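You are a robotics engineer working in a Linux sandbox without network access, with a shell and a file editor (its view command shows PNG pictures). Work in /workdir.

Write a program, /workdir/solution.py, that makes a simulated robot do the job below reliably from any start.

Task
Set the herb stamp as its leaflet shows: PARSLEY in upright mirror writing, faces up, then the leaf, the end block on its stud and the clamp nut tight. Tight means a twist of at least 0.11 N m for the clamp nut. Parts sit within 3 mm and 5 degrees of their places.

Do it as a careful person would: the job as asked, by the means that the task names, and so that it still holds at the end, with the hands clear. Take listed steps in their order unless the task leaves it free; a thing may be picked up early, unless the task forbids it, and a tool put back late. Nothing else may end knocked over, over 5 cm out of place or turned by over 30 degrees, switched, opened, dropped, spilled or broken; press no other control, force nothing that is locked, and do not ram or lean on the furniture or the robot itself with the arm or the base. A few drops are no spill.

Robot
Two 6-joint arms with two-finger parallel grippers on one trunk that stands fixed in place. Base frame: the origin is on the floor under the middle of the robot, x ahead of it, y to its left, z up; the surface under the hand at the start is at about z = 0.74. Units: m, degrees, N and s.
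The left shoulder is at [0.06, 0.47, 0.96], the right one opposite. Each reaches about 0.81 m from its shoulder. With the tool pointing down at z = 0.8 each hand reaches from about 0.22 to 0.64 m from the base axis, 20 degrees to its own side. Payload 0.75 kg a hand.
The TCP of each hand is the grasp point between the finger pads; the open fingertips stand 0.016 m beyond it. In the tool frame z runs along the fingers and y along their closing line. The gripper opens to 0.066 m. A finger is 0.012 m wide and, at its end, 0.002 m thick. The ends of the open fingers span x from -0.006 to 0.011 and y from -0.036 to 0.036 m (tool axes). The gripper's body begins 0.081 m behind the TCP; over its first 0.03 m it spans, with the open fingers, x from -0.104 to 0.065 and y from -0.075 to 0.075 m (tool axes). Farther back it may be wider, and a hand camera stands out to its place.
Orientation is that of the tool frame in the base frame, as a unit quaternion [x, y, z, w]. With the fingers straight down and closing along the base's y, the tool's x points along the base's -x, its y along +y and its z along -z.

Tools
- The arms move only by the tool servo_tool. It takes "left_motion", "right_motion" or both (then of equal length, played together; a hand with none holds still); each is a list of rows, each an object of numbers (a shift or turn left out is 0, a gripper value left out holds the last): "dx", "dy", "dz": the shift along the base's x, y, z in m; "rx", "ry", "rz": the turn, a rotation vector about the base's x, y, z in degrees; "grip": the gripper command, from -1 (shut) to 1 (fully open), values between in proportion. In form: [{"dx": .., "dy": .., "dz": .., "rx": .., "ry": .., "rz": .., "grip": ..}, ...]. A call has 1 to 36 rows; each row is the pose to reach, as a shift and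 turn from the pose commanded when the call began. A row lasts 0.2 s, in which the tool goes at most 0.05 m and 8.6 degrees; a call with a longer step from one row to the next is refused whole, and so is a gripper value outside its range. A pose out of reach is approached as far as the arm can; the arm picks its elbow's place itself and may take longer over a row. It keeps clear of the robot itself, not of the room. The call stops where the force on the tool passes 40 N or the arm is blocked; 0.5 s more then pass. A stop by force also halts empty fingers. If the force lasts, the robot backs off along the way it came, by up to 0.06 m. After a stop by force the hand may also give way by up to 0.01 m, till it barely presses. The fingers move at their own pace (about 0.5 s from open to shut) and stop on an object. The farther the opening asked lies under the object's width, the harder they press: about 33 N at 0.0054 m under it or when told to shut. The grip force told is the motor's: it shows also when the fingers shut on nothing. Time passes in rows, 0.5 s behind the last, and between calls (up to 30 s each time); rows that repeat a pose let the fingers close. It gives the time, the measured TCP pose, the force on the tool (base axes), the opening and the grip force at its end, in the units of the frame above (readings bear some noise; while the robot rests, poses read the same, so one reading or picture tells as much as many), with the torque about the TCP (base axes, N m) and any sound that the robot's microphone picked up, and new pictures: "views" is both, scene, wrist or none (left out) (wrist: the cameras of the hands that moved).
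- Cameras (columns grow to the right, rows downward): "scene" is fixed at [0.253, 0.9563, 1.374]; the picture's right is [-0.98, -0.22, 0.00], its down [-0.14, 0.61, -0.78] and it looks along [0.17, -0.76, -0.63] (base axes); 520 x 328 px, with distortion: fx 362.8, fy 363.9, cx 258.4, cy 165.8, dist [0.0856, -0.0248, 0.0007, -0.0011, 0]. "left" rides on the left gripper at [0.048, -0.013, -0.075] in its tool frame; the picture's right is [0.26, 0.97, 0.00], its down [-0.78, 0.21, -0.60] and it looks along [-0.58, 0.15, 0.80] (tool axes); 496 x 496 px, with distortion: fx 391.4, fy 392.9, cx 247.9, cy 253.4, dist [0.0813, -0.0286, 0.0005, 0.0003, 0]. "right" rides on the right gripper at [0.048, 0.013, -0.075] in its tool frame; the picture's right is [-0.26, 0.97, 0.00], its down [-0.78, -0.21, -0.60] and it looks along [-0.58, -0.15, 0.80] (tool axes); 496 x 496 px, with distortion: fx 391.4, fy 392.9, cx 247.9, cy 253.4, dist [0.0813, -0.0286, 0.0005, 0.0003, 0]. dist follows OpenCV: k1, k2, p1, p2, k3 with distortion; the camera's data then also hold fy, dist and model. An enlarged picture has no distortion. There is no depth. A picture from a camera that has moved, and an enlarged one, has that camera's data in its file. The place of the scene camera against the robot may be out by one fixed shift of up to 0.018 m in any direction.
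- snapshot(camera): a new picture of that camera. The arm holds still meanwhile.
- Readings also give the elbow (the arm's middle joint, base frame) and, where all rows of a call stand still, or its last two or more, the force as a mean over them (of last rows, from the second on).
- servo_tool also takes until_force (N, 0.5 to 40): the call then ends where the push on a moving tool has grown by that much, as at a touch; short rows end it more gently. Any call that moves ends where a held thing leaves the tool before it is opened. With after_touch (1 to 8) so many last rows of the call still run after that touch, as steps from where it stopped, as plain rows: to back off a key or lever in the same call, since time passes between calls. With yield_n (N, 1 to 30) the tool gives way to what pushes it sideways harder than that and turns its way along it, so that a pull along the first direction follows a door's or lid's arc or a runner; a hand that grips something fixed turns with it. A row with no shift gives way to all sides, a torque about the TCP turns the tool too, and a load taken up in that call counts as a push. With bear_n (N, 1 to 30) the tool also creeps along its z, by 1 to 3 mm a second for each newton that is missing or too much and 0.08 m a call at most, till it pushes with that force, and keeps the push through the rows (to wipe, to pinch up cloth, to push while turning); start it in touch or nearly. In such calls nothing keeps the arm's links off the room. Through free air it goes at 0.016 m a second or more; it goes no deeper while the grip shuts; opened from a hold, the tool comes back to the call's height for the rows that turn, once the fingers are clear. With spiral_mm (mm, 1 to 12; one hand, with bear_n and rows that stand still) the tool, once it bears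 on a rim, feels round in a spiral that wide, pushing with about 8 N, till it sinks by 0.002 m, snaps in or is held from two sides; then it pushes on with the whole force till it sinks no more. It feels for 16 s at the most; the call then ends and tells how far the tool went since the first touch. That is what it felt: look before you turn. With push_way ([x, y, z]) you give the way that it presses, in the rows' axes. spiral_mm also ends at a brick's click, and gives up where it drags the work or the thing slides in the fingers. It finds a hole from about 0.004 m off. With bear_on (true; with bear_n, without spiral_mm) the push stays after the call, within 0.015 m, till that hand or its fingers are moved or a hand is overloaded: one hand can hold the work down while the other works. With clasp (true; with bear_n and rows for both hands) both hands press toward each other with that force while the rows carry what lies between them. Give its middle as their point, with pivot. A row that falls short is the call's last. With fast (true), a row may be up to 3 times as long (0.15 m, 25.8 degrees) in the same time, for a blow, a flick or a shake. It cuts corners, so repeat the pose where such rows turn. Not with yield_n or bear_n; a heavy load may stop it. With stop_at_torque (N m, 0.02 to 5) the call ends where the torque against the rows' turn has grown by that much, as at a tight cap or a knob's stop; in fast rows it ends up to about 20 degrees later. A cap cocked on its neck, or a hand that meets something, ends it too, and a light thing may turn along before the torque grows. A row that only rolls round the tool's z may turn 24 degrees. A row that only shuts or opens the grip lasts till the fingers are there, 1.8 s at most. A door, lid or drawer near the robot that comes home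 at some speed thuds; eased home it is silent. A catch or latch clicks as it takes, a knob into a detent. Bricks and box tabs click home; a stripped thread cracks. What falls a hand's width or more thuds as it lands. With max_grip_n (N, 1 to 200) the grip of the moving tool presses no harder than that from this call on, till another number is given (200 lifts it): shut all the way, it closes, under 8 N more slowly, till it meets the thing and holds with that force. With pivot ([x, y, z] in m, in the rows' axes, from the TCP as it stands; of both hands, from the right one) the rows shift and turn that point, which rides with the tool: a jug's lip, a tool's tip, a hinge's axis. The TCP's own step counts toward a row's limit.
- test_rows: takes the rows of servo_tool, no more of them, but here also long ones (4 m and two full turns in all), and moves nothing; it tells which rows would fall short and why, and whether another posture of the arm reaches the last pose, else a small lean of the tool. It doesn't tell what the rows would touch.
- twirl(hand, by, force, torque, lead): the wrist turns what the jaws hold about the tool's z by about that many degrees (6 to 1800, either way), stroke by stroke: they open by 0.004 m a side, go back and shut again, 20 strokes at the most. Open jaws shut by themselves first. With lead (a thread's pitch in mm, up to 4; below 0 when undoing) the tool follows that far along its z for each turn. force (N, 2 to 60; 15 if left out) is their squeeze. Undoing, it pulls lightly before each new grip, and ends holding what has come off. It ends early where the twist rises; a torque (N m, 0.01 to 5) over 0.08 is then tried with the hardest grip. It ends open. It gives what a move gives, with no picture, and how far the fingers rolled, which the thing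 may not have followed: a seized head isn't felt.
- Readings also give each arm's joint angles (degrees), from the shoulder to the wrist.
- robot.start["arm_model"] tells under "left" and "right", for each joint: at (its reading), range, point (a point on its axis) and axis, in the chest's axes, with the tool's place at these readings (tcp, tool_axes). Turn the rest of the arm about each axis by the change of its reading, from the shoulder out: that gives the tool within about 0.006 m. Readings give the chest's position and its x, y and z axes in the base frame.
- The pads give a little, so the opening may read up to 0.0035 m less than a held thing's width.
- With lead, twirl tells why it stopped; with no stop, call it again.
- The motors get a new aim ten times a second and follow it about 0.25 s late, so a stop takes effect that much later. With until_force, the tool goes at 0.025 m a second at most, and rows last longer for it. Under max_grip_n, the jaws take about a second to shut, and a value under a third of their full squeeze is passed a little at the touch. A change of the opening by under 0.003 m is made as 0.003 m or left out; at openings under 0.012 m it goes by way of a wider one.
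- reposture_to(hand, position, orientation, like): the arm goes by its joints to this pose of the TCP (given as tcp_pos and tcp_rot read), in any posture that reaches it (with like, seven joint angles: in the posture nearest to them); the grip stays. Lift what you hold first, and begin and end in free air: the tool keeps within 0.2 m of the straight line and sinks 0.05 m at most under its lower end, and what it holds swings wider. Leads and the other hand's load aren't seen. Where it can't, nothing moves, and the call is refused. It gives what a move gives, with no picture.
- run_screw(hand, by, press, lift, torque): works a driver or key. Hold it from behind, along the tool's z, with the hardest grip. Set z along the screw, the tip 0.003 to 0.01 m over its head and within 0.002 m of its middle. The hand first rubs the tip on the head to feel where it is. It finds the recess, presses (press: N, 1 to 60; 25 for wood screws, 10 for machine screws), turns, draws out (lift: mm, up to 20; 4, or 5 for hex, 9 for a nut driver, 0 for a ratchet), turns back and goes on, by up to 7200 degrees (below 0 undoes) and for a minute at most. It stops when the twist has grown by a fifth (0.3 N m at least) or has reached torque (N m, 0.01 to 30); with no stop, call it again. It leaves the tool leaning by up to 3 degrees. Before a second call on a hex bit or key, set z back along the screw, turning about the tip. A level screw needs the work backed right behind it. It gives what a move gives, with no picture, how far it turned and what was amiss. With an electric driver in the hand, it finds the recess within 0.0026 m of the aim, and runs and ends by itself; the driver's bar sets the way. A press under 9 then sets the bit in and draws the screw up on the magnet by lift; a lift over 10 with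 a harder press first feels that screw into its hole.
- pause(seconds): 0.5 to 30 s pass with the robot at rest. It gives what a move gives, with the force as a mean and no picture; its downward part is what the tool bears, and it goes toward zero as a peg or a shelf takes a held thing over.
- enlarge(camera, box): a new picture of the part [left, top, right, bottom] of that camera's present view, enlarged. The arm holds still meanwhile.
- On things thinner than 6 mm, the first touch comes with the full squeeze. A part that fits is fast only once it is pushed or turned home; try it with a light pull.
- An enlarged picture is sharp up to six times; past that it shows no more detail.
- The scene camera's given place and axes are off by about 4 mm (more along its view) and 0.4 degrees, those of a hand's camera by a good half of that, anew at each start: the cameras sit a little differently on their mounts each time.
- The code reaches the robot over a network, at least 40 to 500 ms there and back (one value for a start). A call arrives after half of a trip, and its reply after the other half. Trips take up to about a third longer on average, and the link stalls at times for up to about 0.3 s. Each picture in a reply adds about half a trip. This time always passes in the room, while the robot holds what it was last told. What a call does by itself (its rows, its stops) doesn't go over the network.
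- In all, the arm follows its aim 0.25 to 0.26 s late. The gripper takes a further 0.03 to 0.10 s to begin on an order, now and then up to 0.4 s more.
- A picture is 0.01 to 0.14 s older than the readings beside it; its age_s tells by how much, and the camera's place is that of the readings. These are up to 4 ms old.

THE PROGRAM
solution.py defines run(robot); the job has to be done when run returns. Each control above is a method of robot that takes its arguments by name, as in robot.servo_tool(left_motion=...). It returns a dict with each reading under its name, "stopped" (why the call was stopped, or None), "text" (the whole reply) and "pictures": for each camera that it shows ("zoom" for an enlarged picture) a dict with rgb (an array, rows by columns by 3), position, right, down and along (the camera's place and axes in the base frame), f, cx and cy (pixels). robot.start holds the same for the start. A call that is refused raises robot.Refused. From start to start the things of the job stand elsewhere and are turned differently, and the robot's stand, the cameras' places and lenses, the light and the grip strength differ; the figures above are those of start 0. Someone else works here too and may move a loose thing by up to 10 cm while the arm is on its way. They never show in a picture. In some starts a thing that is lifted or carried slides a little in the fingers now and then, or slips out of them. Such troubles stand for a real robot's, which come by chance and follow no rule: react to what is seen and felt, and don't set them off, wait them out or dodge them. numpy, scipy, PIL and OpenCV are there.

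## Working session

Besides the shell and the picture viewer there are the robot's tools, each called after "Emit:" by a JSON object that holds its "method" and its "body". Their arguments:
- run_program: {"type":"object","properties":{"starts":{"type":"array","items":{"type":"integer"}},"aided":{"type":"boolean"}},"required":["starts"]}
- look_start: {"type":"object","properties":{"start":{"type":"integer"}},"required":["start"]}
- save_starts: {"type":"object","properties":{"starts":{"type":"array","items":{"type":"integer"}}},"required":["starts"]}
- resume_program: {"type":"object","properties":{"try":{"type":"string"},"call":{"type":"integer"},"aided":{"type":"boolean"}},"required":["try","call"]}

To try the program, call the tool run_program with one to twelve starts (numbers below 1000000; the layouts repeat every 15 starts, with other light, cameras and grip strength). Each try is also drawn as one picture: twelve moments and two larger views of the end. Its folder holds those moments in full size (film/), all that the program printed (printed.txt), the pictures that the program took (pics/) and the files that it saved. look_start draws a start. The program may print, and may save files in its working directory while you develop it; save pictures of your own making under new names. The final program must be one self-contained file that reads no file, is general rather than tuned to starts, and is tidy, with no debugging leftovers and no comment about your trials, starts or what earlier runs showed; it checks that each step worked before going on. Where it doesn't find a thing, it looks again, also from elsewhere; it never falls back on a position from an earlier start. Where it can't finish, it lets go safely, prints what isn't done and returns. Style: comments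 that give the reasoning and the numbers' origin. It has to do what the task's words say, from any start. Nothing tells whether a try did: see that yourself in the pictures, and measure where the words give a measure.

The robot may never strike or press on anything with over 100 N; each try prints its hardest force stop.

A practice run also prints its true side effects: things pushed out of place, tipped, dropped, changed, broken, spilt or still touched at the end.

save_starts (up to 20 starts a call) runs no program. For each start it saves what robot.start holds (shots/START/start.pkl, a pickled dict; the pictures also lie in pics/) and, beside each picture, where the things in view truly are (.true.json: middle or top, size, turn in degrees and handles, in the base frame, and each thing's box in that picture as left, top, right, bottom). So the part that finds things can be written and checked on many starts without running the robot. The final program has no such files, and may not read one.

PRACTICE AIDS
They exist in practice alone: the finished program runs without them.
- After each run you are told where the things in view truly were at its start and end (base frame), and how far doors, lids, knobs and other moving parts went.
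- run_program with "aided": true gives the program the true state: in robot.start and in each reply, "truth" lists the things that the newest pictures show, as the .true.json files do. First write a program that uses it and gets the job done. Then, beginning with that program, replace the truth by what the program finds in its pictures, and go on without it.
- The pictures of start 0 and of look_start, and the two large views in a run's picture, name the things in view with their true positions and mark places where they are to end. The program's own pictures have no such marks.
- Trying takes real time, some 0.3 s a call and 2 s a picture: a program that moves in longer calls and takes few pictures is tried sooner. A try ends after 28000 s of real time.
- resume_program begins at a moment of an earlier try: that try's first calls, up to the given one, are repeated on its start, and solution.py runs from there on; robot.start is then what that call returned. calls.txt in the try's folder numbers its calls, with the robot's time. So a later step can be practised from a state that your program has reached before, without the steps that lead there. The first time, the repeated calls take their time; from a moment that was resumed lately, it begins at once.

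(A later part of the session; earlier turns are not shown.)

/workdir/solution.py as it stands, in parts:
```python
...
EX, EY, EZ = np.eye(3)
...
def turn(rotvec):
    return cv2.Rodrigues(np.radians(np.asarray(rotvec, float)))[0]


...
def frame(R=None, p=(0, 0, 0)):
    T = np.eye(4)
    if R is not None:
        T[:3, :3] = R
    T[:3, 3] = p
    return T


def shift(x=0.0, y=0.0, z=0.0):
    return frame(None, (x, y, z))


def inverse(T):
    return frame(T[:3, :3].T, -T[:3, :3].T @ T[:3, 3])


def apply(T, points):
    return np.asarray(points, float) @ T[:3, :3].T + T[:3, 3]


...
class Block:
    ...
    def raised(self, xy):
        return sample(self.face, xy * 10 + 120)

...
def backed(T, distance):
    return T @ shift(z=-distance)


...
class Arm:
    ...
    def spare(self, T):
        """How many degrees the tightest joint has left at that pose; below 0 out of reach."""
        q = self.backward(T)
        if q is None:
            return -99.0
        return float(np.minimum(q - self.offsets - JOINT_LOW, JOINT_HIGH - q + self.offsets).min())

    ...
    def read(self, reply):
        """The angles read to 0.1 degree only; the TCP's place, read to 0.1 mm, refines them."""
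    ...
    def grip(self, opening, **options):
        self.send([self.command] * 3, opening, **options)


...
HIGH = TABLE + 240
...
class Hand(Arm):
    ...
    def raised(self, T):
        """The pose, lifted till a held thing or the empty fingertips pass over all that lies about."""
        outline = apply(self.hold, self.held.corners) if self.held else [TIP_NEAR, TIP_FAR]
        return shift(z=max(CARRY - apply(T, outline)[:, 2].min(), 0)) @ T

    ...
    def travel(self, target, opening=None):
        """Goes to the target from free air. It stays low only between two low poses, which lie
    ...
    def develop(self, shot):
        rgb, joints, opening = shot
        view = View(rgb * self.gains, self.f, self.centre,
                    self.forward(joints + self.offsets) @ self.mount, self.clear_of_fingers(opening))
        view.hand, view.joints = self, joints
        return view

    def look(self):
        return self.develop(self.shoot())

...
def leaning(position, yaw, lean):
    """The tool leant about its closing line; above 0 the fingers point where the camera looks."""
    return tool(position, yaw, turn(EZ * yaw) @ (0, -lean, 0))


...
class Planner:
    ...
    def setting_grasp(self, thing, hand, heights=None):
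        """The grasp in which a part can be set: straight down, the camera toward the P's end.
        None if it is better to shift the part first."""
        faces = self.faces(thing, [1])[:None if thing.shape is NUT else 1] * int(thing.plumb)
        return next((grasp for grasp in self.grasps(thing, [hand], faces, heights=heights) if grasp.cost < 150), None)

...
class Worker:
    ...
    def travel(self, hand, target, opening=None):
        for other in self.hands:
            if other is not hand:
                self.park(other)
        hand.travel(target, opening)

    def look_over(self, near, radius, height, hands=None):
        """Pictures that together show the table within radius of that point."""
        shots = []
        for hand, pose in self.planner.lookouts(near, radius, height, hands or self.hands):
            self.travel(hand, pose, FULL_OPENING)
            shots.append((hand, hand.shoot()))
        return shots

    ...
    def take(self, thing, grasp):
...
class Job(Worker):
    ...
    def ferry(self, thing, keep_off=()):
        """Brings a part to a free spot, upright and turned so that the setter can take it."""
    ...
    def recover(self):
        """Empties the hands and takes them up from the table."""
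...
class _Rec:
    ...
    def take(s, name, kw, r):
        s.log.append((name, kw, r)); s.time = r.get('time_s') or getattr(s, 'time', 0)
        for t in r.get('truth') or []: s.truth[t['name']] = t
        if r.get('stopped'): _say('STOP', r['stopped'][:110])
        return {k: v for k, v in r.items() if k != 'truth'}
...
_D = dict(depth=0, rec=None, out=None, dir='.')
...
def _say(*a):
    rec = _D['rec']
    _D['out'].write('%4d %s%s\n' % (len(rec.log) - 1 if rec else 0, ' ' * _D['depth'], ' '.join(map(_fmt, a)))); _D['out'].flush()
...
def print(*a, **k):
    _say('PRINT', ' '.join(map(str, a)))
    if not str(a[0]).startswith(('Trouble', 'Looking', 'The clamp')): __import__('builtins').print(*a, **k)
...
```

View /workdir/tmp/m.png

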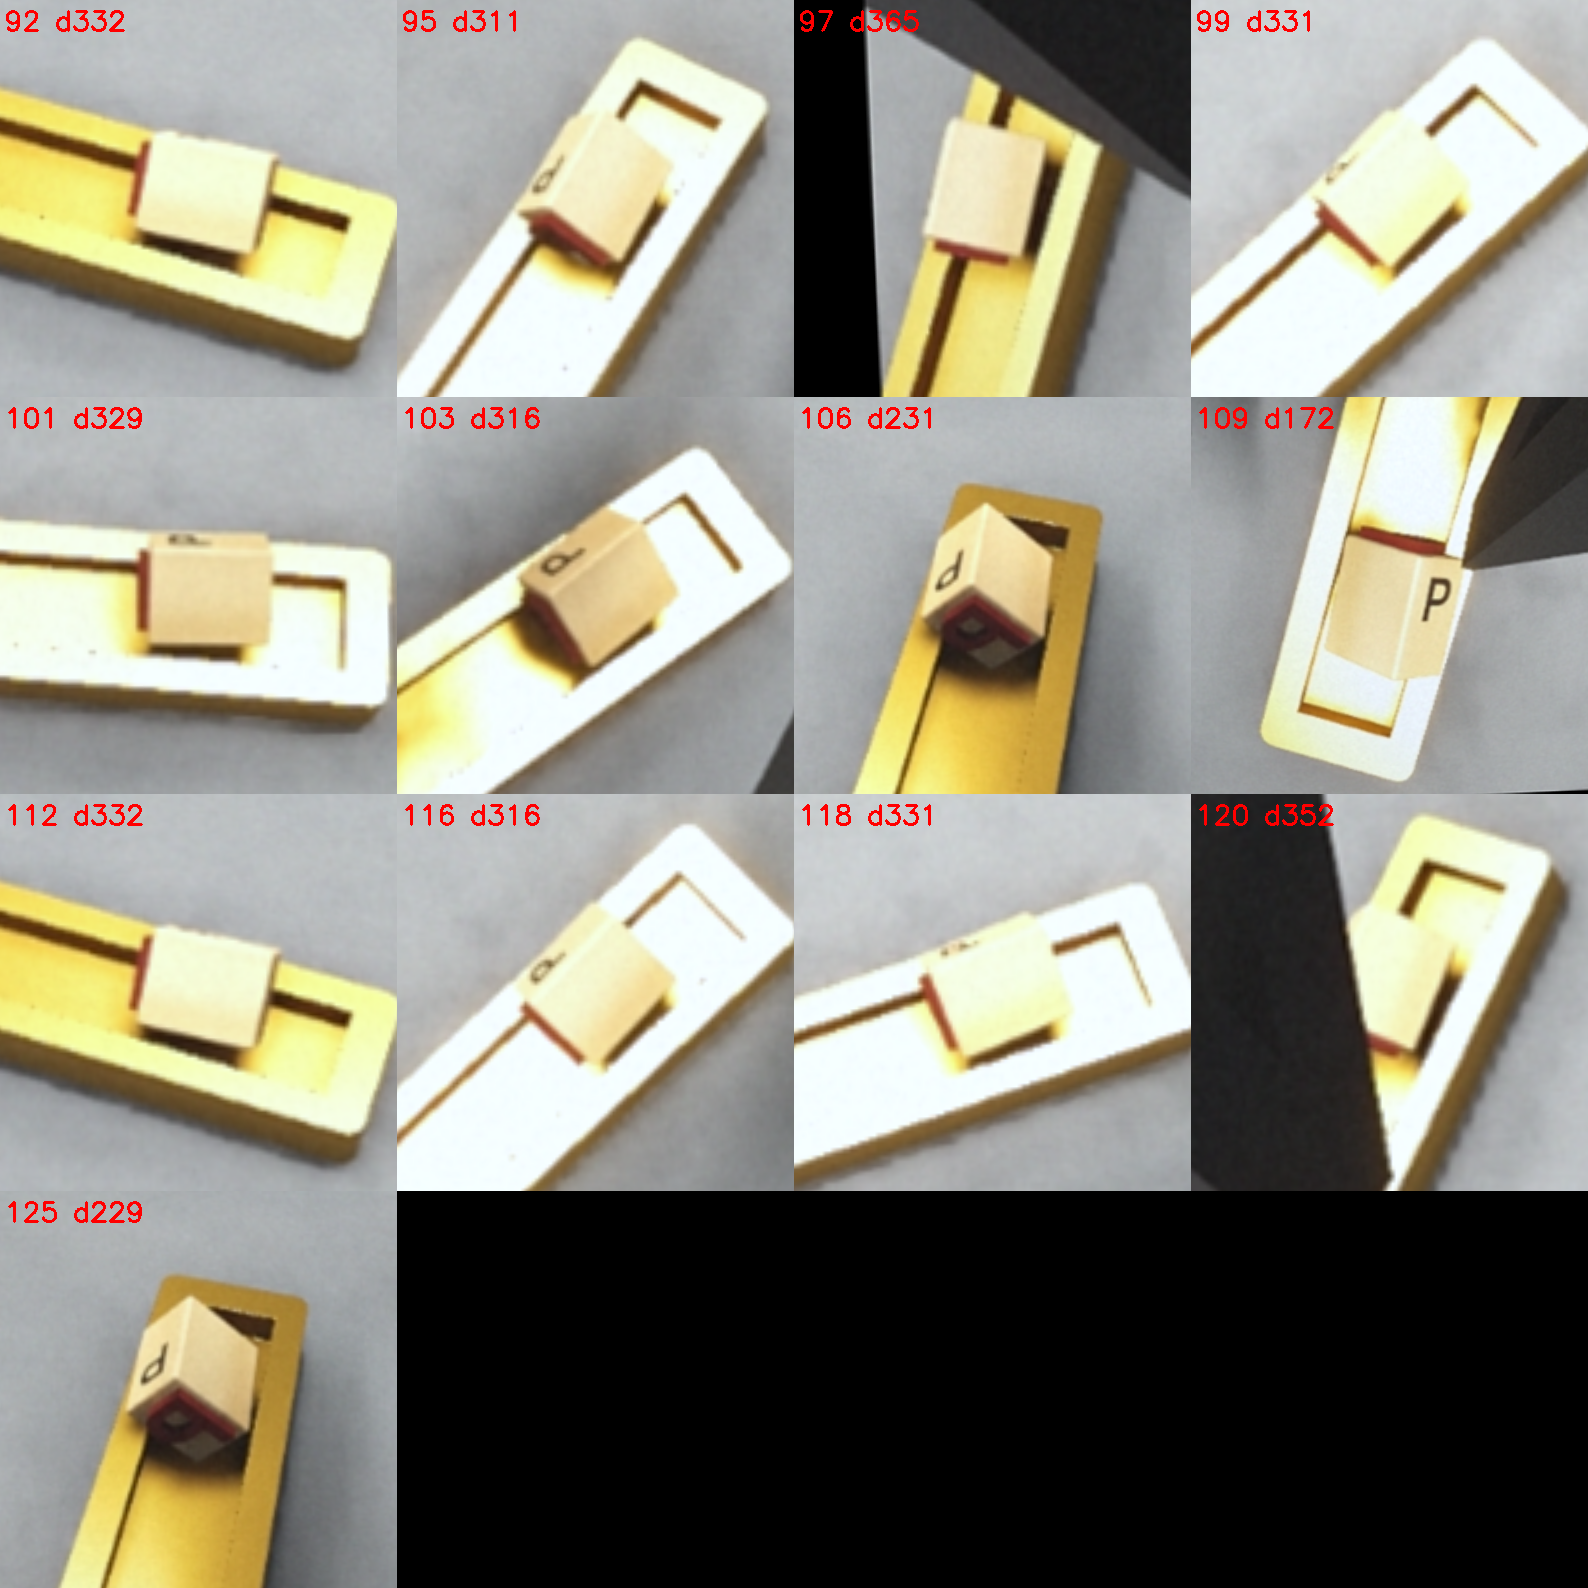

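```bash
cd /workdir; for d in runs/0[3-5]*; do if [ -f $d/trace.txt ]; then awk -v r=$(basename $d) '/DROP/{inj=1} /PRINT Trouble: (stopped in row.*left the tool|the .* has slipped out)/{if(!p){p=1; m=$0; sub(/.*Trouble: /,"",m); m=substr(m,1,18)}} p&&/look_over/&&!lo{lo=$0; sub(/.*look_over /,"",lo); sub(/\].*/,"]",lo)} p&&/found /{f=$0; sub(/^ *[0-9]+ +found /,"",f); sub(/\|[^\]]*\]/,"]",f); print r, (inj?"INJ":"real"), m, lo, f; p=0; lo=""; inj=0}' $d/trace.txt; fi; done | cut -c1-170; sed -n 1,60p dev/trailer.py | cut -c1-200; sed -n 88,130p dev/trailer.py | cut -c1-220
```

```text
030_start139 real stopped in row 7 ( [412.8 202.2 806.2] A [408.8 250.2 739.6] true [404 250 755] y26 t0
030_start145 real stopped in row 4 ( [567.3 404.2 777.3] S [517.1 474.9 749.6] true [524 463 748] y-20 t90
031_start144 real stopped in row 4 ( [307.1  -0.3 813.9] P [310.4 -8.6 741.5] true [306   1 763] y150 t0
039_start170 INJ stopped in row 1 ( [473.2 131.2 806.7] clamp nut [472.8 126.3 777.3] true [465 123 784] y96 t0
039_start171 INJ stopped in row 12  [309.9 213.2 966. ] Y [228.2 -9.3 748.4] true [221   5 751] y34 t90
041_start207 real stopped in row 5 ( [486.  101.1 808.2] clamp nut [489.7 122.8 738.8] true [484 124 746] y-66 t0
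050_start231 real stopped in row 5 ( [378.3  54.7 816.4] R [437.7 84.7 770.9] true [440  87 755] y-54 t180
050_start238 real stopped in row 4 ( [505.2 402.4 814. ] E [505.9 401.2 737.1] true [496 404 755] y-50 t0
051_start245 real stopped in row 19  [429.2  64.6 819.7] P [422.2 69.7 783.7] true [433  78 762] y166 t90
051_start250 real stopped in row 5 ( [396.9  76.8 805. ] clamp nut [405.7 58.5 737.6] true [399  60 746] y-162 t0
051_start250 real stopped in row 15  [392.9 213.3 805.8] clamp nut [373.1 239.8 738.1] true [369 240 746] y-156 t0
051_start250 real stopped in row 17  [457.9 385.8 811.9] L [550.0 384.5 750.7] true [537 394 748] y-107 t90
051_start262 real stopped in row 4 ( [ 335.5 -146.9  812.8] E [325.1 -164.4 756.9] true [ 316 -167  748] y-123 t90


# ===== development harness (not part of the final program) =====
import os, pickle, sys, time, traceback, functools
RESUME = None
DROP = 0
import warnings; warnings.filterwarnings("ignore", "Gimbal")
class _Rec:
    def __init__(s, robot, replay=()):
        s.r, s.replay, s.log, s.truth = robot, list(replay), [], {}
        s.Refused = getattr(robot, 'Refused', RuntimeError)
        s.start = s.take('start', {}, s.replay.pop(0)[2] if s.replay else robot.start)
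    def take(s, name, kw, r):
        s.log.append((name, kw, r)); s.time = r.get('time_s') or getattr(s, 'time', 0)
        for t in r.get('truth') or []: s.truth[t['name']] = t
        if r.get('stopped'): _say('STOP', r['stopped'][:110])
        return {k: v for k, v in r.items() if k != 'truth'}
    def __getattr__(s, name):
        def f(**kw):
            if s.replay:
                n, k, r = s.replay.pop(0)
                assert n == name, (n, name)
            elif s.r is None: raise SystemExit('end of log')
            else: r = getattr(s.r, name)(**kw)
            return s.take(name, kw, r)
        return f
_D = dict(depth=0, rec=None, out=None, dir='.')
def _fmt(x):
    if isinstance(x, Thing): return x.name
    if isinstance(x, Hand): return x.side
    if isinstance(x, Grasp): return 'grasp(%s w%.0f lean%d skew%d along%d cost%.0f)' % (x.hand.side, x.width, x.lean, x.skew, x.along, x.cost)
    if isinstance(x, np.ndarray) and x.shape == (4, 4):
        if x[2, 2] < -0.3: return '[%.1f %.1f %.1f|y%.1f l%.1f]' % (*x[:3, 3], yaw_of(x), angle_between(x[:3, 2], -EZ))
        return '[%.1f %.1f %.1f|%.1f %.1f %.1f]' % (*x[:3, 3], *Rotation.from_matrix(x[:3, :3]).as_euler('xyz', degrees=True))
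    if isinstance(x, np.ndarray): return np.array2string(x, precision=1, suppress_small=True, threshold=12)
    if isinstance(x, float): return '%.2f' % x
    if isinstance(x, (list, tuple)): return '(' + ' '.join(map(_fmt, x)) + ')' if len(x) < 6 else '(%d)' % len(x)
    return type(x).__name__ if isinstance(x, View) else str(x)
def _say(*a):
    rec = _D['rec']
    _D['out'].write('%4d %s%s\n' % (len(rec.log) - 1 if rec else 0, ' ' * _D['depth'], ' '.join(map(_fmt, a)))); _D['out'].flush()
def _true(thing):
    for n, t in _D['rec'].truth.items():
        if n in (thing.name, 'stamp ' + thing.name, thing.name + ' block', 'letter %s block' % thing.name.lower()):
            return 'true %s y%.0f t%.0f' % (np.round(np.array(t['centre']) * 1000).astype(int), t['yaw'], t['tilt'])
    return ''
def _trace(cls, name, after=None, before=True):
    f = getattr(cls, name)
    @functools.wraps(f)
    def g(self, *a, **k):
        if before: _say(name, *a, *k.values())
        _D['depth'] += 1
        try:
            r = f(self, *a, **k)
            try:
                if after: after(self, r, *a, **k)
            except Exception as e: _say('HOOK', name, repr(e))
            return r
        finally: _D['depth'] -= 1
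    setattr(cls, name, g)
_trace(Arm, 'move', lambda s, r, *T, **k: _say('move', s.side[0], T[-1], 'off', s.pose[:3, 3] - T[-1][:3, 3], 'F', _F(s), 'w%.1f' % s.opening), False)
_trace(Arm, 'roll', lambda s, r, to, **k: _say('roll', float(to), 'at %.1f' % s.joints[5], 'twist', float(s.twist), 'F', _F(s), 'w%.1f' % s.opening), False)
_trace(Arm, 'renew_command', lambda s, r: _say('renewed', s.side, s.pose, s.reply['time_s']), False)
_trace(Arm, 'grip', lambda s, r, o, **k: _say('grip', o, 'w%.1f f%.0f' % (s.opening, s.reply[s.side + '_grasp_force']), s.pose), False)
_send = Arm.send
def _dropping(self, poses, opening=None, views="none", **options):
    if DROP and self.held and self.held.shape is not HOLDER and len(poses) > 4 and not options and not _D.get('touching'):
        rng = _D.setdefault('rng', np.random.default_rng(int(abs(1e4 * self.robot.start['left_tcp_pos'][0] + 1e6 * self.robot.start['right_tcp_pos'][1]))))
        k = int(rng.integers(2, len(poses) - 1)); low = apply(self.forward(self.backward(poses[k]) + self.offsets) @ self.hold, self.held.corners)[:, 2].min()
        b = _D['job'].bench; at = apply(inverse(b.holder.pose), (self.forward(self.backward(poses[k]) + self.offsets) @ self.hold)[:3, 3]); over = abs(at[0]) < 110 and abs(at[1]) < 30
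        if rng.random() < DROP * (1 if over else 0.15) * (1.5 if self.held.shape in (NUT, END_BLOCK) else 1) and low > TABLE + (28 if over else 17) and _D.setdefault('drops', 0) < 2 + sum(p.in_place for p in b.parts):
            _D['drops'] += 1; w = self.opening
            _send(self, poses[:k]); _send(self, poses[k:k + 1] * 2, w + 5); _send(self, [self.command] * 4, 0)
            self.robot.snapshot(camera='scene'); self.read(self.robot.pause(seconds=0.5)); self.forget_command()
            _say('PRINT', 'DROP', self.held.name, 'from', self.pose @ self.hold, _true(self.held), 'holder', _true(_D['job'].bench.holder))
            return 'the held thing left the tool'
    return _send(self, poses, opening, views, **options)
Arm.send = _dropping
_move = Arm.move
def _moving(self, *a, **k):
    _D['touching'] = k.get('touching') or not a or a[0] is self.pose
    return _move(self, *a, **k)
Arm.move = _moving
_trace(Job, '__init__', lambda s, r, *a: _D.update(job=s), False)
def run(robot, replay=(), where='.'):
    os.makedirs(where + '/fits', exist_ok=True); _D.update(out=open(where + '/trace.txt', 'w'), dir=where); t0 = time.time(); c0 = time.process_time()
    if RESUME: replay = pickle.load(open(RESUME[0] + '/log.pkl', 'rb'))[:RESUME[1] + 1]
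    rec = _D['rec'] = _Rec(robot, replay)
    try: _run(rec)
    except Exception: _say(traceback.format_exc()); print('CRASH', traceback.format_exc().strip().split('\n')[-1][:150])
    finally:
        if robot is not None:
            rec.snapshot(camera='scene'); pickle.dump(rec.log, open('log.pkl', 'wb'))
        print('calls %d sim %.0f real %.0f cpu %.0f' % (len(rec.log), rec.time, time.time() - t0, time.process_time() - c0))
```

```bash
cd /workdir; cat src/60_hand.py; grep -n "^[A-Z_, ]* = " src/50_arm.py src/10_geometry.py; cat build.py
```

```text
# ---------------------------------------------------------------------------------------------
# The hand and its camera
# ---------------------------------------------------------------------------------------------

# A finger's outline in the tool's axes, measured in the hand's pictures, y from its inner face:
# the corners of its tip, and the directions of the two edges that run back from there.
TIP_NEAR, TIP_FAR = np.array([9.1, 0.1, 16.5]), np.array([-0.7, 0.0, 16.2])
TIP_OUTER = TIP_NEAR + (0, 1.6, 0)
BACK_NEAR, BACK_FAR = np.array([0.21, 0.40, -1.0]), np.array([-0.35, 0.10, -1.0])
# The underside of a carried thing clears the blocks on the board and in the holder (38 mm), even
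# if it has slid by 5 mm and the outstretched arm is 8 mm lower than it is reckoned to be.
LIFT = 60.0
CARRY = TABLE + LIFT
# At this height the hand passes over everything on the table, and sees a good part of it.
HIGH = TABLE + 240
# From this far back along the tool, a thing shows whole between the open fingers.
HOVER = 55.0


def on_both_fingers(points, opening):
    return [(np.asarray(points, float) + (0, opening / 2, 0)) * (1, side, 1) for side in (1, -1)]


class OpenFingers:
    step, crease_trust = 1.0, 1.0

    def edges(self, eye, step):
        one = np.vstack([line_edge(TIP_NEAR - EX, TIP_FAR + EX, -EY, RIM, 0.7),
                         line_edge(TIP_OUTER + 3 * BACK_NEAR, TIP_OUTER + 18 * BACK_NEAR, EX, RIM, 1),
                         line_edge(TIP_FAR + 2 * BACK_FAR, TIP_FAR + 30 * BACK_FAR, -EY, RIM, 2)])
        one[:, 1] += FULL_OPENING / 2
        return np.vstack([one, one * (1, -1, 1, 1, -1, 1, 1, -1, 1, 1)])


class Hand(Arm):
    """An arm with its camera."""

    def __init__(self, robot, side):
        super().__init__(robot, side)
        camera = robot.start["pictures"][side]
        axes = np.array([camera["right"], camera["down"], camera["along"]]).T
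        self.mount = inverse(self.pose) @ frame(Rotation.from_matrix(axes).as_matrix(),
                                                1000 * np.array(camera["position"]))
        self.f, self.centre, self.size = camera["f"], (camera["cx"], camera["cy"]), camera["rgb"].shape[1::-1]
        lens = [np.array([[self.f, 0, camera["cx"]], [0, fy, camera["cy"]], [0, 0, 1]])
                for fy in (camera.get("fy", self.f), self.f)]
        self.straighten = cv2.initUndistortRectifyMap(
            lens[0], np.array(camera.get("dist", np.zeros(5))), None, lens[1], self.size, cv2.CV_32FC1)
        self.inside = cv2.erode(cv2.remap(np.ones(self.size[::-1], np.float32), *self.straighten,
                                          cv2.INTER_NEAREST), disc(2), borderValue=0)
        self.gains = np.ones(3, np.float32)
        # The thing in the fingers, its pose in the tool's axes, and the grasp that it was taken in.
        self.held, self.hold, self.grasp = None, None, None
        # How often the hand has been stopped on its way.
        self.bumps = 0

    @property
    def empty(self):
        """Whether the shut fingers hold nothing: the thinnest part is 12 mm thick."""
        return self.opening < 8

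    @property
    def screens(self):
        """What the held thing hides from the camera."""
        return [(self.held.shape, self.pose @ self.hold)] if self.held else []

    def shut(self):
        self.grip(0)

    def go(self, *targets, **options):
        if not self.passable(self.pose, *targets):
            raise Trouble("a pose is out of reach")
        if stopped := self.move(*targets, **options):
            self.bumps += not self.empty
            raise Trouble(stopped)

    def close_in(self, target, tolerance):
        """Corrects the pose a few times, till it is within the tolerances along the tool's axes."""
        nudge = np.zeros(3)
        for tries in range(6):
            miss = inverse(self.pose) @ target
            excess = (np.abs(miss[:3, 3]) - tolerance).max()
            if excess < 0 and angle_between(miss[:3, 2], EZ) < 1.5:
                return
            # The joints' friction alone leaves a few millimetres, and less with each try.
            if excess > 9 - 1.3 * tries and tries > 1:
                raise Trouble("something is in the hand's way")
            if tries < 5:
                self.go(shift(*nudge) @ target)
                nudge = np.clip(nudge + 0.5 * (target - self.pose)[:3, 3], -1.5, 1.5)

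    def back_off(self, opening):
        """Opens and draws back along the fingers or, where the arm is too short for that, upward."""
        self.grip(opening)
        inward = 0.4 * HOVER * unit(self.shoulder - self.pose[:3, 3])
        ways = [(backed(self.pose, 20), backed(self.pose, HOVER)),
                (shift(z=20) @ self.pose, shift(z=HOVER) @ self.pose),
                (shift(*inward + HOVER * EZ) @ self.pose,)]
        self.go(*next((way for way in ways if self.passable(self.pose, *way)), ways[0]), pace=15)

    def raised(self, T):
        """The pose, lifted till a held thing or the empty fingertips pass over all that lies about."""
        outline = apply(self.hold, self.held.corners) if self.held else [TIP_NEAR, TIP_FAR]
        return shift(z=max(CARRY - apply(T, outline)[:, 2].min(), 0)) @ T

    def tucked(self, T):
        """The pose high up and close in, in line with T, from which the arm gets anywhere."""
        bearing, roll = self.bearing(T[:3, 3]), np.clip(self.backward(T)[5], -160, 160)
        return tool(self.shoulder * (1, 1, 0) + turn(EZ * bearing) @ (360, 0, HIGH), bearing - roll)

    def travel(self, target, opening=None):
        """Goes to the target from free air. It stays low only between two low poses, which lie
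        among the job's flat parts: the clay extruder beside them is tall."""
        if self.spare(target) < 0.5:
            raise Trouble("a pose is out of reach")
        for _ in range(2):
            if not self.sure:
                self.renew_command()
            high = [int(T[2, 3] > HIGH - 40) for T in (self.pose, target)]
            start, end = self.raised(self.pose), self.raised(target)
            tucked = [self.tucked(self.pose), self.tucked(target)]
            ways = [[start, end]] * (high[0] == high[1] and not self.bumps) + [
                [start, *tucked[high[0]:2 - high[1]], end], [start, *tucked, end], tucked]
            ways = [[T for T in way if min(np.linalg.norm(T - U) for U in (self.pose, target)) > 3] + [target]
                    for way in ways]
            way = next((way for way in ways if self.passable(self.pose, *way)), None)
            if way is None:
                raise Trouble("there is no way to a pose")
            self.go(*way, opening=opening)
            if self.sure:
                return

    def clear_of_fingers(self, opening, margin=2):
        """Which pixels show the room."""
        hidden, lens = np.zeros(self.size[::-1], np.uint8), View(None, self.f, self.centre, self.mount, None)
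        outline = [TIP_NEAR, TIP_FAR, TIP_OUTER, TIP_OUTER + 75 * BACK_NEAR, TIP_FAR + 75 * BACK_FAR,
                   TIP_FAR + 75 * BACK_FAR + (20, 25, 0)]
        for finger in on_both_fingers(outline, opening):
            cv2.fillConvexPoly(hidden, cv2.convexHull(np.round(lens.project(finger)).astype(np.int32)), 1)
        return self.inside * (1 - cv2.dilate(hidden, disc(margin)))

    def shoot(self):
        """A picture without distortion, with the joints' readings and the opening at the time."""
        self.send([self.command], views="wrist")
        rgb = self.reply["pictures"][self.side]["rgb"].astype(np.float32)
        return np.clip(cv2.remap(rgb, *self.straighten, cv2.INTER_CUBIC), 0, 255), self.joints, self.opening

    def develop(self, shot):
        rgb, joints, opening = shot
        view = View(rgb * self.gains, self.f, self.centre,
                    self.forward(joints + self.offsets) @ self.mount, self.clear_of_fingers(opening))
        view.hand, view.joints = self, joints
        return view

    def look(self):
        return self.develop(self.shoot())

    def calibrate_camera(self, shots):
        """Takes the white balance from the grey table and the camera's seat from the open fingers.

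        In the mean of several pictures the room blurs away and the fingers stay sharp."""
        mean = np.mean([shot[0] for shot in shots], axis=0)
        table = np.median(mean[:self.size[1] // 2][self.clear_of_fingers(FULL_OPENING, 20)[:self.size[1] // 2] > 0], axis=0)
        self.gains = (table.mean() / table).astype(np.float32)
        view, fingers = View(mean, self.f, self.centre, self.mount, self.inside), OpenFingers()
        light = blur(np.log(mean.mean(2) + 10), 2.0)

        def contrast(pose):
            _, uv, normal = edges_in_picture(view, pose, edges)
            return np.tanh(2 * (sample(light, uv + 3 * normal) - sample(light, uv - 3 * normal))).sum()

        # The seat differs by a few millimetres from the one that is told.
        edges, span = fingers.edges(None, None), np.arange(-9, 9.1, 1.0)
        tries = (frame(None, self.mount[:3, :3] @ d) for d in itertools.product(span, span, span[::3]))
        fit = fit_shape(view, fingers, max(tries, key=contrast), (5, 5, 5, 0.2, 0.2, 0.2), reach=6.0)
        self.mount = inverse(fit.pose) @ self.mount
        return fit.support > 0.5
src/50_arm.py:7:DOWN = np.diag([-1.0, 1.0, -1.0])
src/50_arm.py:10:ELBOW, FOREARM, HAND = np.array([59.55, 0.0, 300.0]), 300.0, 199.8
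src/50_arm.py:11:UPPER_ARM = np.linalg.norm(ELBOW)
src/50_arm.py:12:STRAIGHT = turn(EY * 90)
src/50_arm.py:13:JOINT_LOW = np.array([-172, -100, 22, -110, 6, -172])
src/50_arm.py:14:JOINT_HIGH = np.array([172, 71, 170, 110, 124, 172])
src/50_arm.py:15:FULL_OPENING = 66.0
src/50_arm.py:20:SAG = np.array([0.0, -2.5, -1.8, -5.8, -2.4, 0.0])
src/50_arm.py:21:FRICTION = np.array([0.27, -0.11, 0.38, 0.08, 0.09, 0.26])
src/50_arm.py:22:LOADED_FRICTION = np.array([0.0, 1.72, 0.0, 0.0, 0.0, 0.0])
src/50_arm.py:53:        R = turn(EZ * q[0]) @ turn(EY * q[1])
src/50_arm.py:55:        R = R @ turn(EY * (q[2] - 90))
src/50_arm.py:57:        R = R @ turn(EX * q[3]) @ turn(EY * q[4]) @ turn(EX * q[5])
src/50_arm.py:117:        T = self.forward(self.joints + self.lags(self.joints)[0])
src/10_geometry.py:20:EX, EY, EZ = np.eye(3)
src/10_geometry.py:21:TABLE = 740.0
src/10_geometry.py:37:    T = np.eye(4)
"""python build.py [dev [RUN CALL]] : writes solution.py from src/"""
import glob,sys
s=''.join(open(f).read() for f in sorted(glob.glob('/workdir/src/[0-9]*.py')))
if sys.argv[1:]:
    t=open('/workdir/dev/trailer.py').read()
    if sys.argv[2:]: t=t.replace('RESUME = None','RESUME = (%r, %d)'%(glob.glob('/workdir/runs/%s*'%sys.argv[2])[0],int(sys.argv[3])))
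    s+=t.replace('DROP = 0','DROP = %s'%(sys.argv[1][4:] if sys.argv[1].startswith('drop') else 0))
compile(s,'solution.py','exec'); open('/workdir/solution.py','w').write(s); print(s.count('\n'),'lines')
```

```bash
cd /workdir; cat > dev/exp_drop.py <<'E'

# ---- experiment: drops over the holder, with views for the finder ----
_step = Job.step
def _pack(v): return (np.clip(v.rgb / v.hand.gains, 0, 255).round().astype(np.uint8), v.hand.gains, v.f, v.centre, v.pose, (v.clear > 0.5))
def _tr(thing):
    for n, t in _D['rec'].truth.items():
        if n in (thing.name, 'stamp ' + thing.name, thing.name + ' block', 'letter %s block' % thing.name.lower()): return t
def _exp(self):
    b = self.bench
    rng = _D.setdefault('rng', np.random.default_rng(int(abs(1e4 * self.hands[0].robot.start['left_tcp_pos'][0] + 1e6 * self.hands[0].robot.start['right_tcp_pos'][1]))))
    N = _D.setdefault('N', int(rng.integers(1, 4)))
    if not b.parts[N - 1].in_place or not self.checked: return _step(self)
    hand, k = self.setter, 0
    for part in b.parts[N:]:
        try:
            self.recover()
            if part.lost: continue
            grasp = self.planner.setting_grasp(part, hand)
            if grasp is None and part.upright:
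                self.ferry(part); grasp = self.planner.setting_grasp(part, hand)
            if grasp is None: continue
            self.take(part, grasp)
            place = b.holder.pose @ frame(turn(EZ * rng.uniform(-35, 35) * rng.integers(2)) @ turn(EX * rng.choice([0, 9])), (rng.uniform(-95, 95), rng.normal(0, 9), 20))
            self.travel(hand, hand.raised(place @ inverse(hand.hold)))
            hand.grip(hand.opening + 5); part.pose = hand.pose @ hand.hold; hand.held = None; hand.grip(40)
            sets = [[_pack(h.develop(s)) for h, s in self.look_over(part.middle, r, z)] for r, z in ((130, HIGH - 25), (200, HIGH))]
            hand.robot.snapshot(camera='scene')
            t = _tr(part); th = _tr(b.holder); off = b.holder.middle * (1, 1, 0) - np.array(th['centre']) * (1000, 1000, 0)
            c = np.array(t['centre']) * 1000 + off; near = []
            if c[2] > 700:
                for lean in (0, -25, 40):
                    for _ in range(12):
                        T = backed(leaning(c, rng.uniform(0, 360), lean), 62 + abs(lean) * 0.3)
                        if hand.spare(T) > 5 and T[0, 3] > 290:
                            try: self.travel(hand, T, 42); near.append(_pack(hand.look())); break
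                            except Trouble: pass
            things = {x.name: (x.pose, x.lost, x.in_place, _tr(x)) for x in [*b.blocks.values(), b.holder, b.end_block, b.nut]}
            pickle.dump(dict(name=part.name, true=t, c=c, sets=sets, near=near, things=things, thumbs=[x.pose for x in b.thumb_nuts], bare=b.floor.bare), open('drop%d.pkl' % k, 'wb')); k += 1
            at = apply(inverse(b.holder.pose), c)
            print('D', part.name, at.round().astype(int).tolist(), 't%d' % t['tilt'])
            part.pose = shift(*c - part.middle) @ part.pose
        except Trouble as e: _say('PRINT', 'skip', str(e))
    self.twists = [0.0]
    return False
Job.step = _exp
E
python build.py dev; cat dev/exp_drop.py >> solution.py; python -c "compile(open('/workdir/solution.py').read(),'s','exec')"; df -h /workdir | tail -1
```

```text
2452 lines
/dev/vda        252G   18G   65G  22% /
```

Emit:
{"method": "run_program", "body": {"starts": [239,246,243,251,253,254], "aided": true}}

```text
start 239: the program ran to its end; ended at 1071 s after 442 calls; force stops 0; side effects: none; picture: runs/052_start239/film.png
truly, at the start (base frame, m): stamp holder middle [0.385, 0.156, 0.758], turned 12.0 degrees; letter e block middle [0.388, 0.281, 0.755], turned -21.0 degrees; letter s block middle [0.355, 0.364, 0.755], turned -32.0 degrees; letter a block middle [0.669, 0.466, 0.755], turned 136.0 degrees; letter p block middle [0.632, 0.22, 0.755], turned 3.0 degrees; leaf block middle [0.402, 0.001, 0.755], turned -46.0 degrees; letter y block middle [0.598, 0.116, 0.755], turned -146.0 degrees; letter r block middle [0.295, 0.294, 0.755], turned -87.0 degrees; letter l block middle [0.558, 0.042, 0.755], turned 83.0 degrees; end block middle [0.464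, 0.036, 0.748], turned 73.0 degrees; clamp nut middle [0.437, -0.074, 0.746], turned 36.0 degrees; letter f block middle [0.487, 0.413, 0.763], turned -90.0 degrees; thumb nut middle [0.444, -0.22, 0.747], turned -90.0 degrees; letter t block middle [0.539, 0.329, 0.763], turned -90.0 degrees; thumb nut middle [0.514, -0.21, 0.747], turned -90.0 degrees; letter board middle [0.539, 0.35, 0.746], turned -90.0 degrees
truly, at the end (base frame, m): stamp holder middle [0.35, 0.2, 0.758], turned 26.0 degrees; letter e block middle [0.246, 0.059, 0.748], turned -110.0 degrees; letter s block middle [0.5, 0.186, 0.751], turned 59.0 degrees; letter a block middle [0.411, 0.23, 0.763], turned 26.0 degrees; letter p block middle [0.426, 0.237, 0.763], turned 26.0 degrees; leaf block middle [0.511, 0.22, 0.748], turned -50.0 degrees; letter y block middle [0.359, 0.187, 0.771], turned 37.0 degrees; letter r block middle [0.42, 0.178, 0.748], turned 3.0 degrees; letter l block middle [0.297, 0.179, 0.764], turned 26.0 degrees; end block middle [0.37, 0.091, 0.748], turned 22.0 degrees; clamp nut middle [0.414, 0.225, 0.784], turned 36.0 degrees; clover die middle [0.459, -0.59, 0.747], turned -90.0 degrees; square die middle [0.464, -0.67, 0.747], turned -90.0 degrees; letter f block middle [0.487, 0.413, 0.763], turned -90.0 degrees; piston middle [0.541, -0.555, 0.753], turned -90.0 degrees; bridge bar middle [0.439, -0.355, 0.746], turned -87.0 degrees
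D R [56, -50, 5] t90
D S [129, -79, 8] t90
D L [-57, 4, 22] t58
D E [-155, -81, 5] t90
D Y [2, -16, 28] t0
D leaf [153, -53, 5] t90
D end block [-30, -107, 5] t0
D clamp nut [68, -6, 41] t0
The stamp is set, and the clamp nut took a twist of 0.00 N m.
calls 443 sim 1071 real 505 cpu 95

start 246: the program ran to its end; ended at 1080 s after 411 calls; force stops 0; side effects: none; picture: runs/052_start246/film.png
truly, at the start (base frame, m): stamp holder middle [0.358, -0.041, 0.758], turned 176.0 degrees; letter e block middle [0.651, 0.271, 0.755], turned -145.0 degrees; letter s block middle [0.495, 0.067, 0.755], turned 135.0 degrees; letter a block middle [0.348, 0.146, 0.755], turned 154.0 degrees; letter p block middle [0.442, 0.151, 0.755], turned 99.0 degrees; leaf block middle [0.486, 0.461, 0.755], turned 50.0 degrees; letter y block middle [0.299, 0.232, 0.755], turned 22.0 degrees; letter r block middle [0.402, 0.059, 0.755], turned -55.0 degrees; letter l block middle [0.342, 0.079, 0.755], turned -132.0 degrees; end block middle [0.536, -0.023, 0.748], turned 13.0 degrees; clamp nut middle [0.559, 0.047, 0.746], turned -42.0 degrees; thumb nut middle [0.444, -0.27, 0.747], turned -90.0 degrees; thumb nut middle [0.514, -0.26, 0.747], turned -90.0 degrees; press screw middle [0.619, -0.26, 0.776], turned -90.0 degrees; letter t block middle [0.539, 0.279, 0.763], turned -90.0 degrees; screw holder middle [0.619, -0.26, 0.757], turned -90.0 degrees
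truly, at the end (base frame, m): stamp holder middle [0.372, 0.035, 0.758], turned -149.0 degrees; letter s block middle [0.437, 0.002, 0.751], turned -140.0 degrees; leaf block middle [0.384, -0.058, 0.751], turned -132.0 degrees; letter y block middle [0.409, 0.051, 0.765], turned -149.0 degrees; letter r block middle [0.382, 0.085, 0.748], turned 29.0 degrees; letter l block middle [0.357, 0.029, 0.764], turned -150.0 degrees; end block middle [0.508, 0.064, 0.748], turned -146.0 degrees; clamp nut middle [0.552, 0.048, 0.746], turned -48.0 degrees; ribbon die middle [0.449, -0.56, 0.747], turned -90.0 degrees; clover die middle [0.459, -0.64, 0.747], turned -90.0 degrees; square die middle [0.464, -0.72, 0.747], turned -90.0 degrees; bridge bar middle [0.439, -0.405, 0.746], turned -87.0 degrees; piston middle [0.541, -0.605, 0.753], turned -90.0 degrees; letter f block middle [0.487, 0.363, 0.763], turned -90.0 degrees; extruder barrel middle [0.629, -0.57, 0.78], turned -90.0 degrees; clay slug middle [0.629, -0.665, 0.767], turned -90.0 degrees
D R [-34, -38, 8] t90
D S [-39, 61, 11] t90
D L [16, -2, 24] t63
D E [207, 7, 15] t0
D Y [-40, 5, 25] t54
D leaf [37, 86, 11] t90
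D end block [-132, 44, 8] t180
The stamp is set, and the clamp nut took a twist of 0.00 N m.
calls 412 sim 1080 real 482 cpu 85

start 243: the program ran to its end; ended at 1106 s after 422 calls; force stops 0; side effects: none; picture: runs/052_start243/film.png
truly, at the start (base frame, m): stamp holder middle [0.373, -0.034, 0.758], turned 15.0 degrees; letter e block middle [0.77, 0.401, 0.755], turned 93.0 degrees; letter s block middle [0.582, 0.122, 0.755], turned 75.0 degrees; letter a block middle [0.657, 0.107, 0.755], turned 134.0 degrees; letter p block middle [0.564, 0.057, 0.755], turned 13.0 degrees; leaf block middle [0.429, 0.321, 0.755], turned -29.0 degrees; letter y block middle [0.354, 0.199, 0.755], turned 16.0 degrees; letter r block middle [0.706, 0.337, 0.755], turned -153.0 degrees; letter l block middle [0.378, 0.324, 0.755], turned -140.0 degrees; end block middle [0.399, 0.106, 0.748], turned -77.0 degrees; clamp nut middle [0.564, 0.174, 0.746], turned -60.0 degrees; letter f block middle [0.537, 0.363, 0.763], turned -90.0 degrees; letter t block middle [0.589, 0.279, 0.763], turned -90.0 degrees; letter board middle [0.589, 0.3, 0.746], turned -90.0 degrees; letter v block middle [0.641, 0.237, 0.763], turned -90.0 degrees; letter b block middle [0.641, 0.321, 0.763], turned -90.0 degrees
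truly, at the end (base frame, m): stamp holder middle [0.372, 0.021, 0.758], turned 39.0 degrees; letter e block middle [0.203, 0.024, 0.751], turned 31.0 degrees; letter s block middle [0.307, 0.107, 0.748], turned 178.0 degrees; letter a block middle [0.424, 0.063, 0.763], turned 40.0 degrees; letter p block middle [0.438, 0.073, 0.763], turned 39.0 degrees; leaf block middle [0.438, -0.163, 0.751], turned 131.0 degrees; letter y block middle [0.348, 0.006, 0.761], turned 129.0 degrees; letter r block middle [0.318, -0.018, 0.765], turned 40.0 degrees; letter l block middle [0.394, 0.018, 0.767], turned 41.0 degrees; end block middle [0.29, 0.008, 0.748], turned 36.0 degrees; clamp nut middle [0.424, -0.005, 0.753], turned -152.0 degrees; ribbon die middle [0.499, -0.56, 0.747], turned -90.0 degrees; clover die middle [0.509, -0.64, 0.747], turned -90.0 degrees; square die middle [0.514, -0.72, 0.747], turned -90.0 degrees; bridge bar middle [0.489, -0.405, 0.746], turned -87.0 degrees; piston middle [0.591, -0.605, 0.753], turned -90.0 degrees
D R [-69, 15, 26] t90
D S [5, 108, 7] t90
D L [15, -16, 26] t90
D E [-128, 110, 10] t90
D Y [-28, 4, 20] t90
D leaf [-66, -184, 10] t90
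D end block [-72, 42, 7] t0
D clamp nut [24, -53, 12] t90
The stamp is set, and the clamp nut took a twist of 0.00 N m.
calls 423 sim 1106 real 497 cpu 90

start 251: the program ran to its end; ended at 1090 s after 446 calls; force stops 0; side effects: none; picture: runs/052_start251/film.png
truly, at the start (base frame, m): stamp holder middle [0.517, 0.083, 0.758], turned 9.0 degrees; letter e block middle [0.465, 0.446, 0.755], turned 178.0 degrees; letter s block middle [0.367, 0.085, 0.755], turned -170.0 degrees; letter a block middle [0.768, 0.329, 0.755], turned -155.0 degrees; letter p block middle [0.37, 0.192, 0.755], turned -2.0 degrees; leaf block middle [0.405, 0.243, 0.755], turned 146.0 degrees; letter y block middle [0.638, 0.162, 0.755], turned 153.0 degrees; letter r block middle [0.685, 0.176, 0.755], turned 121.0 degrees; letter l block middle [0.452, 0.328, 0.755], turned 66.0 degrees; end block middle [0.432, -0.015, 0.748], turned 52.0 degrees; clamp nut middle [0.608, -0.041, 0.746], turned -44.0 degrees; letter f block middle [0.537, 0.363, 0.763], turned -90.0 degrees; letter t block middle [0.589, 0.279, 0.763], turned -90.0 degrees; letter board middle [0.589, 0.3, 0.746], turned -90.0 degrees; letter v block middle [0.641, 0.237, 0.763], turned -90.0 degrees; letter b block middle [0.641, 0.321, 0.763], turned -90.0 degrees
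truly, at the end (base frame, m): stamp holder middle [0.461, 0.105, 0.758], turned 45.0 degrees; letter e block middle [0.382, -0.045, 0.751], turned 147.0 degrees; letter s block middle [0.404, 0.101, 0.748], turned 48.0 degrees; letter a block middle [0.509, 0.153, 0.763], turned 45.0 degrees; letter p block middle [0.522, 0.164, 0.763], turned 45.0 degrees; leaf block middle [0.35, 0.199, 0.751], turned 44.0 degrees; letter y block middle [0.456, 0.094, 0.765], turned 37.0 degrees; letter r block middle [0.497, 0.14, 0.763], turned 45.0 degrees; letter l block middle [0.474, 0.113, 0.759], turned -46.0 degrees; end block middle [0.508, 0.046, 0.751], turned 46.0 degrees; clamp nut middle [0.364, 0.235, 0.746], turned -13.0 degrees; ribbon die middle [0.499, -0.56, 0.747], turned -90.0 degrees; clover die middle [0.509, -0.64, 0.747], turned -90.0 degrees; square die middle [0.514, -0.72, 0.747], turned -90.0 degrees; bridge bar middle [0.489, -0.405, 0.746], turned -87.0 degrees; piston middle [0.591, -0.605, 0.753], turned -90.0 degrees
D S [-43, 37, 7] t90
D L [14, -3, 18] t90
D E [-162, -50, 10] t90
D Y [-13, -4, 23] t60
D leaf [-12, 145, 10] t90
D end block [-8, -75, 10] t90
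D clamp nut [23, 161, 5] t180
The stamp is set, and the clamp nut took a twist of 0.00 N m.
calls 447 sim 1089 real 497 cpu 91

start 253: the program ran to its end; ended at 1205 s after 490 calls; force stops 0; side effects: none; picture: runs/052_start253/film.png
truly, at the start (base frame, m): stamp holder middle [0.496, -0.102, 0.758], turned -26.0 degrees; letter e block middle [0.784, 0.43, 0.755], turned -92.0 degrees; letter s block middle [0.553, 0.041, 0.755], turned -45.0 degrees; letter a block middle [0.784, 0.366, 0.755], turned 99.0 degrees; letter p block middle [0.65, 0.107, 0.755], turned 170.0 degrees; leaf block middle [0.461, 0.216, 0.755], turned 66.0 degrees; letter y block middle [0.509, 0.238, 0.755], turned -39.0 degrees; letter r block middle [0.656, 0.429, 0.755], turned -40.0 degrees; letter l block middle [0.453, 0.282, 0.755], turned 162.0 degrees; end block middle [0.604, 0.162, 0.748], turned 34.0 degrees; clamp nut middle [0.492, 0.109, 0.746], turned -133.0 degrees; letter f block middle [0.587, 0.363, 0.763], turned -90.0 degrees; thumb nut middle [0.544, -0.27, 0.747], turned -90.0 degrees; letter t block middle [0.639, 0.279, 0.763], turned -90.0 degrees; letter board middle [0.639, 0.3, 0.746], turned -90.0 degrees; thumb nut middle [0.614, -0.26, 0.747], turned -90.0 degrees
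truly, at the end (base frame, m): stamp holder middle [0.36, 0.048, 0.758], turned 33.0 degrees; letter e block middle [0.348, -0.033, 0.751], turned 33.0 degrees; letter s block middle [0.356, -0.005, 0.755], turned -71.0 degrees; letter a block middle [0.385, 0.143, 0.751], turned -10.0 degrees; letter p block middle [0.43, 0.094, 0.763], turned 32.0 degrees; leaf block middle [0.358, 0.021, 0.767], turned 34.0 degrees; letter y block middle [0.472, 0.091, 0.748], turned -145.0 degrees; letter r block middle [0.3, 0.163, 0.751], turned 167.0 degrees; letter l block middle [0.366, 0.054, 0.759], turned 128.0 degrees; end block middle [0.327, 0.147, 0.751], turned 48.0 degrees; clamp nut middle [0.394, 0.065, 0.76], turned -104.0 degrees; ribbon die middle [0.549, -0.56, 0.747], turned -90.0 degrees; clover die middle [0.559, -0.64, 0.747], turned -90.0 degrees; square die middle [0.564, -0.72, 0.747], turned -90.0 degrees; bridge bar middle [0.539, -0.405, 0.746], turned -87.0 degrees; piston middle [0.641, -0.605, 0.753], turned -90.0 degrees
D A [67, 65, 10] t90
D R [11, 129, 10] t90
D S [-32, -43, 14] t180
D L [12, 0, 18] t90
D E [-53, -62, 10] t90
D Y [117, -24, 7] t90
D leaf [-16, -22, 26] t104
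D end block [25, 101, 10] t90
D clamp nut [38, -4, 19] t27
The stamp is set, and the clamp nut took a twist of 0.00 N m.
calls 491 sim 1205 real 536 cpu 95

start 254: the program ran to its end; ended at 921 s after 350 calls; force stops 0; side effects: none; picture: runs/052_start254/film.png
truly, at the start (base frame, m): stamp holder middle [0.385, 0.156, 0.758], turned 12.0 degrees; letter e block middle [0.388, 0.281, 0.755], turned -21.0 degrees; letter a block middle [0.669, 0.466, 0.755], turned 136.0 degrees; letter p block middle [0.632, 0.22, 0.755], turned 3.0 degrees; leaf block middle [0.402, 0.001, 0.755], turned -46.0 degrees; letter y block middle [0.598, 0.116, 0.755], turned -146.0 degrees; letter r block middle [0.295, 0.294, 0.755], turned -87.0 degrees; letter l block middle [0.558, 0.042, 0.755], turned 83.0 degrees; end block middle [0.464, 0.036, 0.748], turned 73.0 degrees; clamp nut middle [0.437, -0.074, 0.746], turned 36.0 degrees; letter f block middle [0.487, 0.413, 0.763], turned -90.0 degrees; letter t block middle [0.539, 0.329, 0.763], turned -90.0 degrees; letter board middle [0.539, 0.35, 0.746], turned -90.0 degrees; letter b block middle [0.591, 0.371, 0.763], turned -90.0 degrees; letter v block middle [0.591, 0.287, 0.763], turned -90.0 degrees; thumb nut middle [0.444, -0.22, 0.747], turned -90.0 degrees
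truly, at the end (base frame, m): stamp holder middle [0.39, 0.155, 0.758], turned 11.0 degrees; letter e block middle [0.331, 0.159, 0.771], turned 11.0 degrees; letter s block middle [0.389, 0.088, 0.748], turned 179.0 degrees; letter a block middle [0.456, 0.168, 0.763], turned 11.0 degrees; letter p block middle [0.473, 0.171, 0.763], turned 11.0 degrees; leaf block middle [0.382, 0.203, 0.748], turned 104.0 degrees; letter y block middle [0.323, 0.252, 0.755], turned -14.0 degrees; letter r block middle [0.376, 0.137, 0.767], turned 15.0 degrees; letter l block middle [0.416, 0.228, 0.748], turned -135.0 degrees; end block middle [0.489, 0.113, 0.748], turned 73.0 degrees; clamp nut middle [0.348, -0.016, 0.746], turned 49.0 degrees; clover die middle [0.459, -0.59, 0.747], turned -90.0 degrees; square die middle [0.464, -0.67, 0.747], turned -90.0 degrees; letter f block middle [0.487, 0.413, 0.763], turned -90.0 degrees; bridge bar middle [0.439, -0.355, 0.746], turned -87.0 degrees; clay slug middle [0.629, -0.615, 0.767], turned -90.0 degrees
D R [-18, -15, 25] t90
D S [-14, -65, 6] t90
D L [40, 66, 6] t90
D E [-57, 16, 29] t0
D Y [-46, 108, 13] t0
D leaf [2, 49, 6] t90
The stamp is set, and the clamp nut took a twist of 0.00 N m.
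calls 351 sim 921 real 428 cpu 80
```

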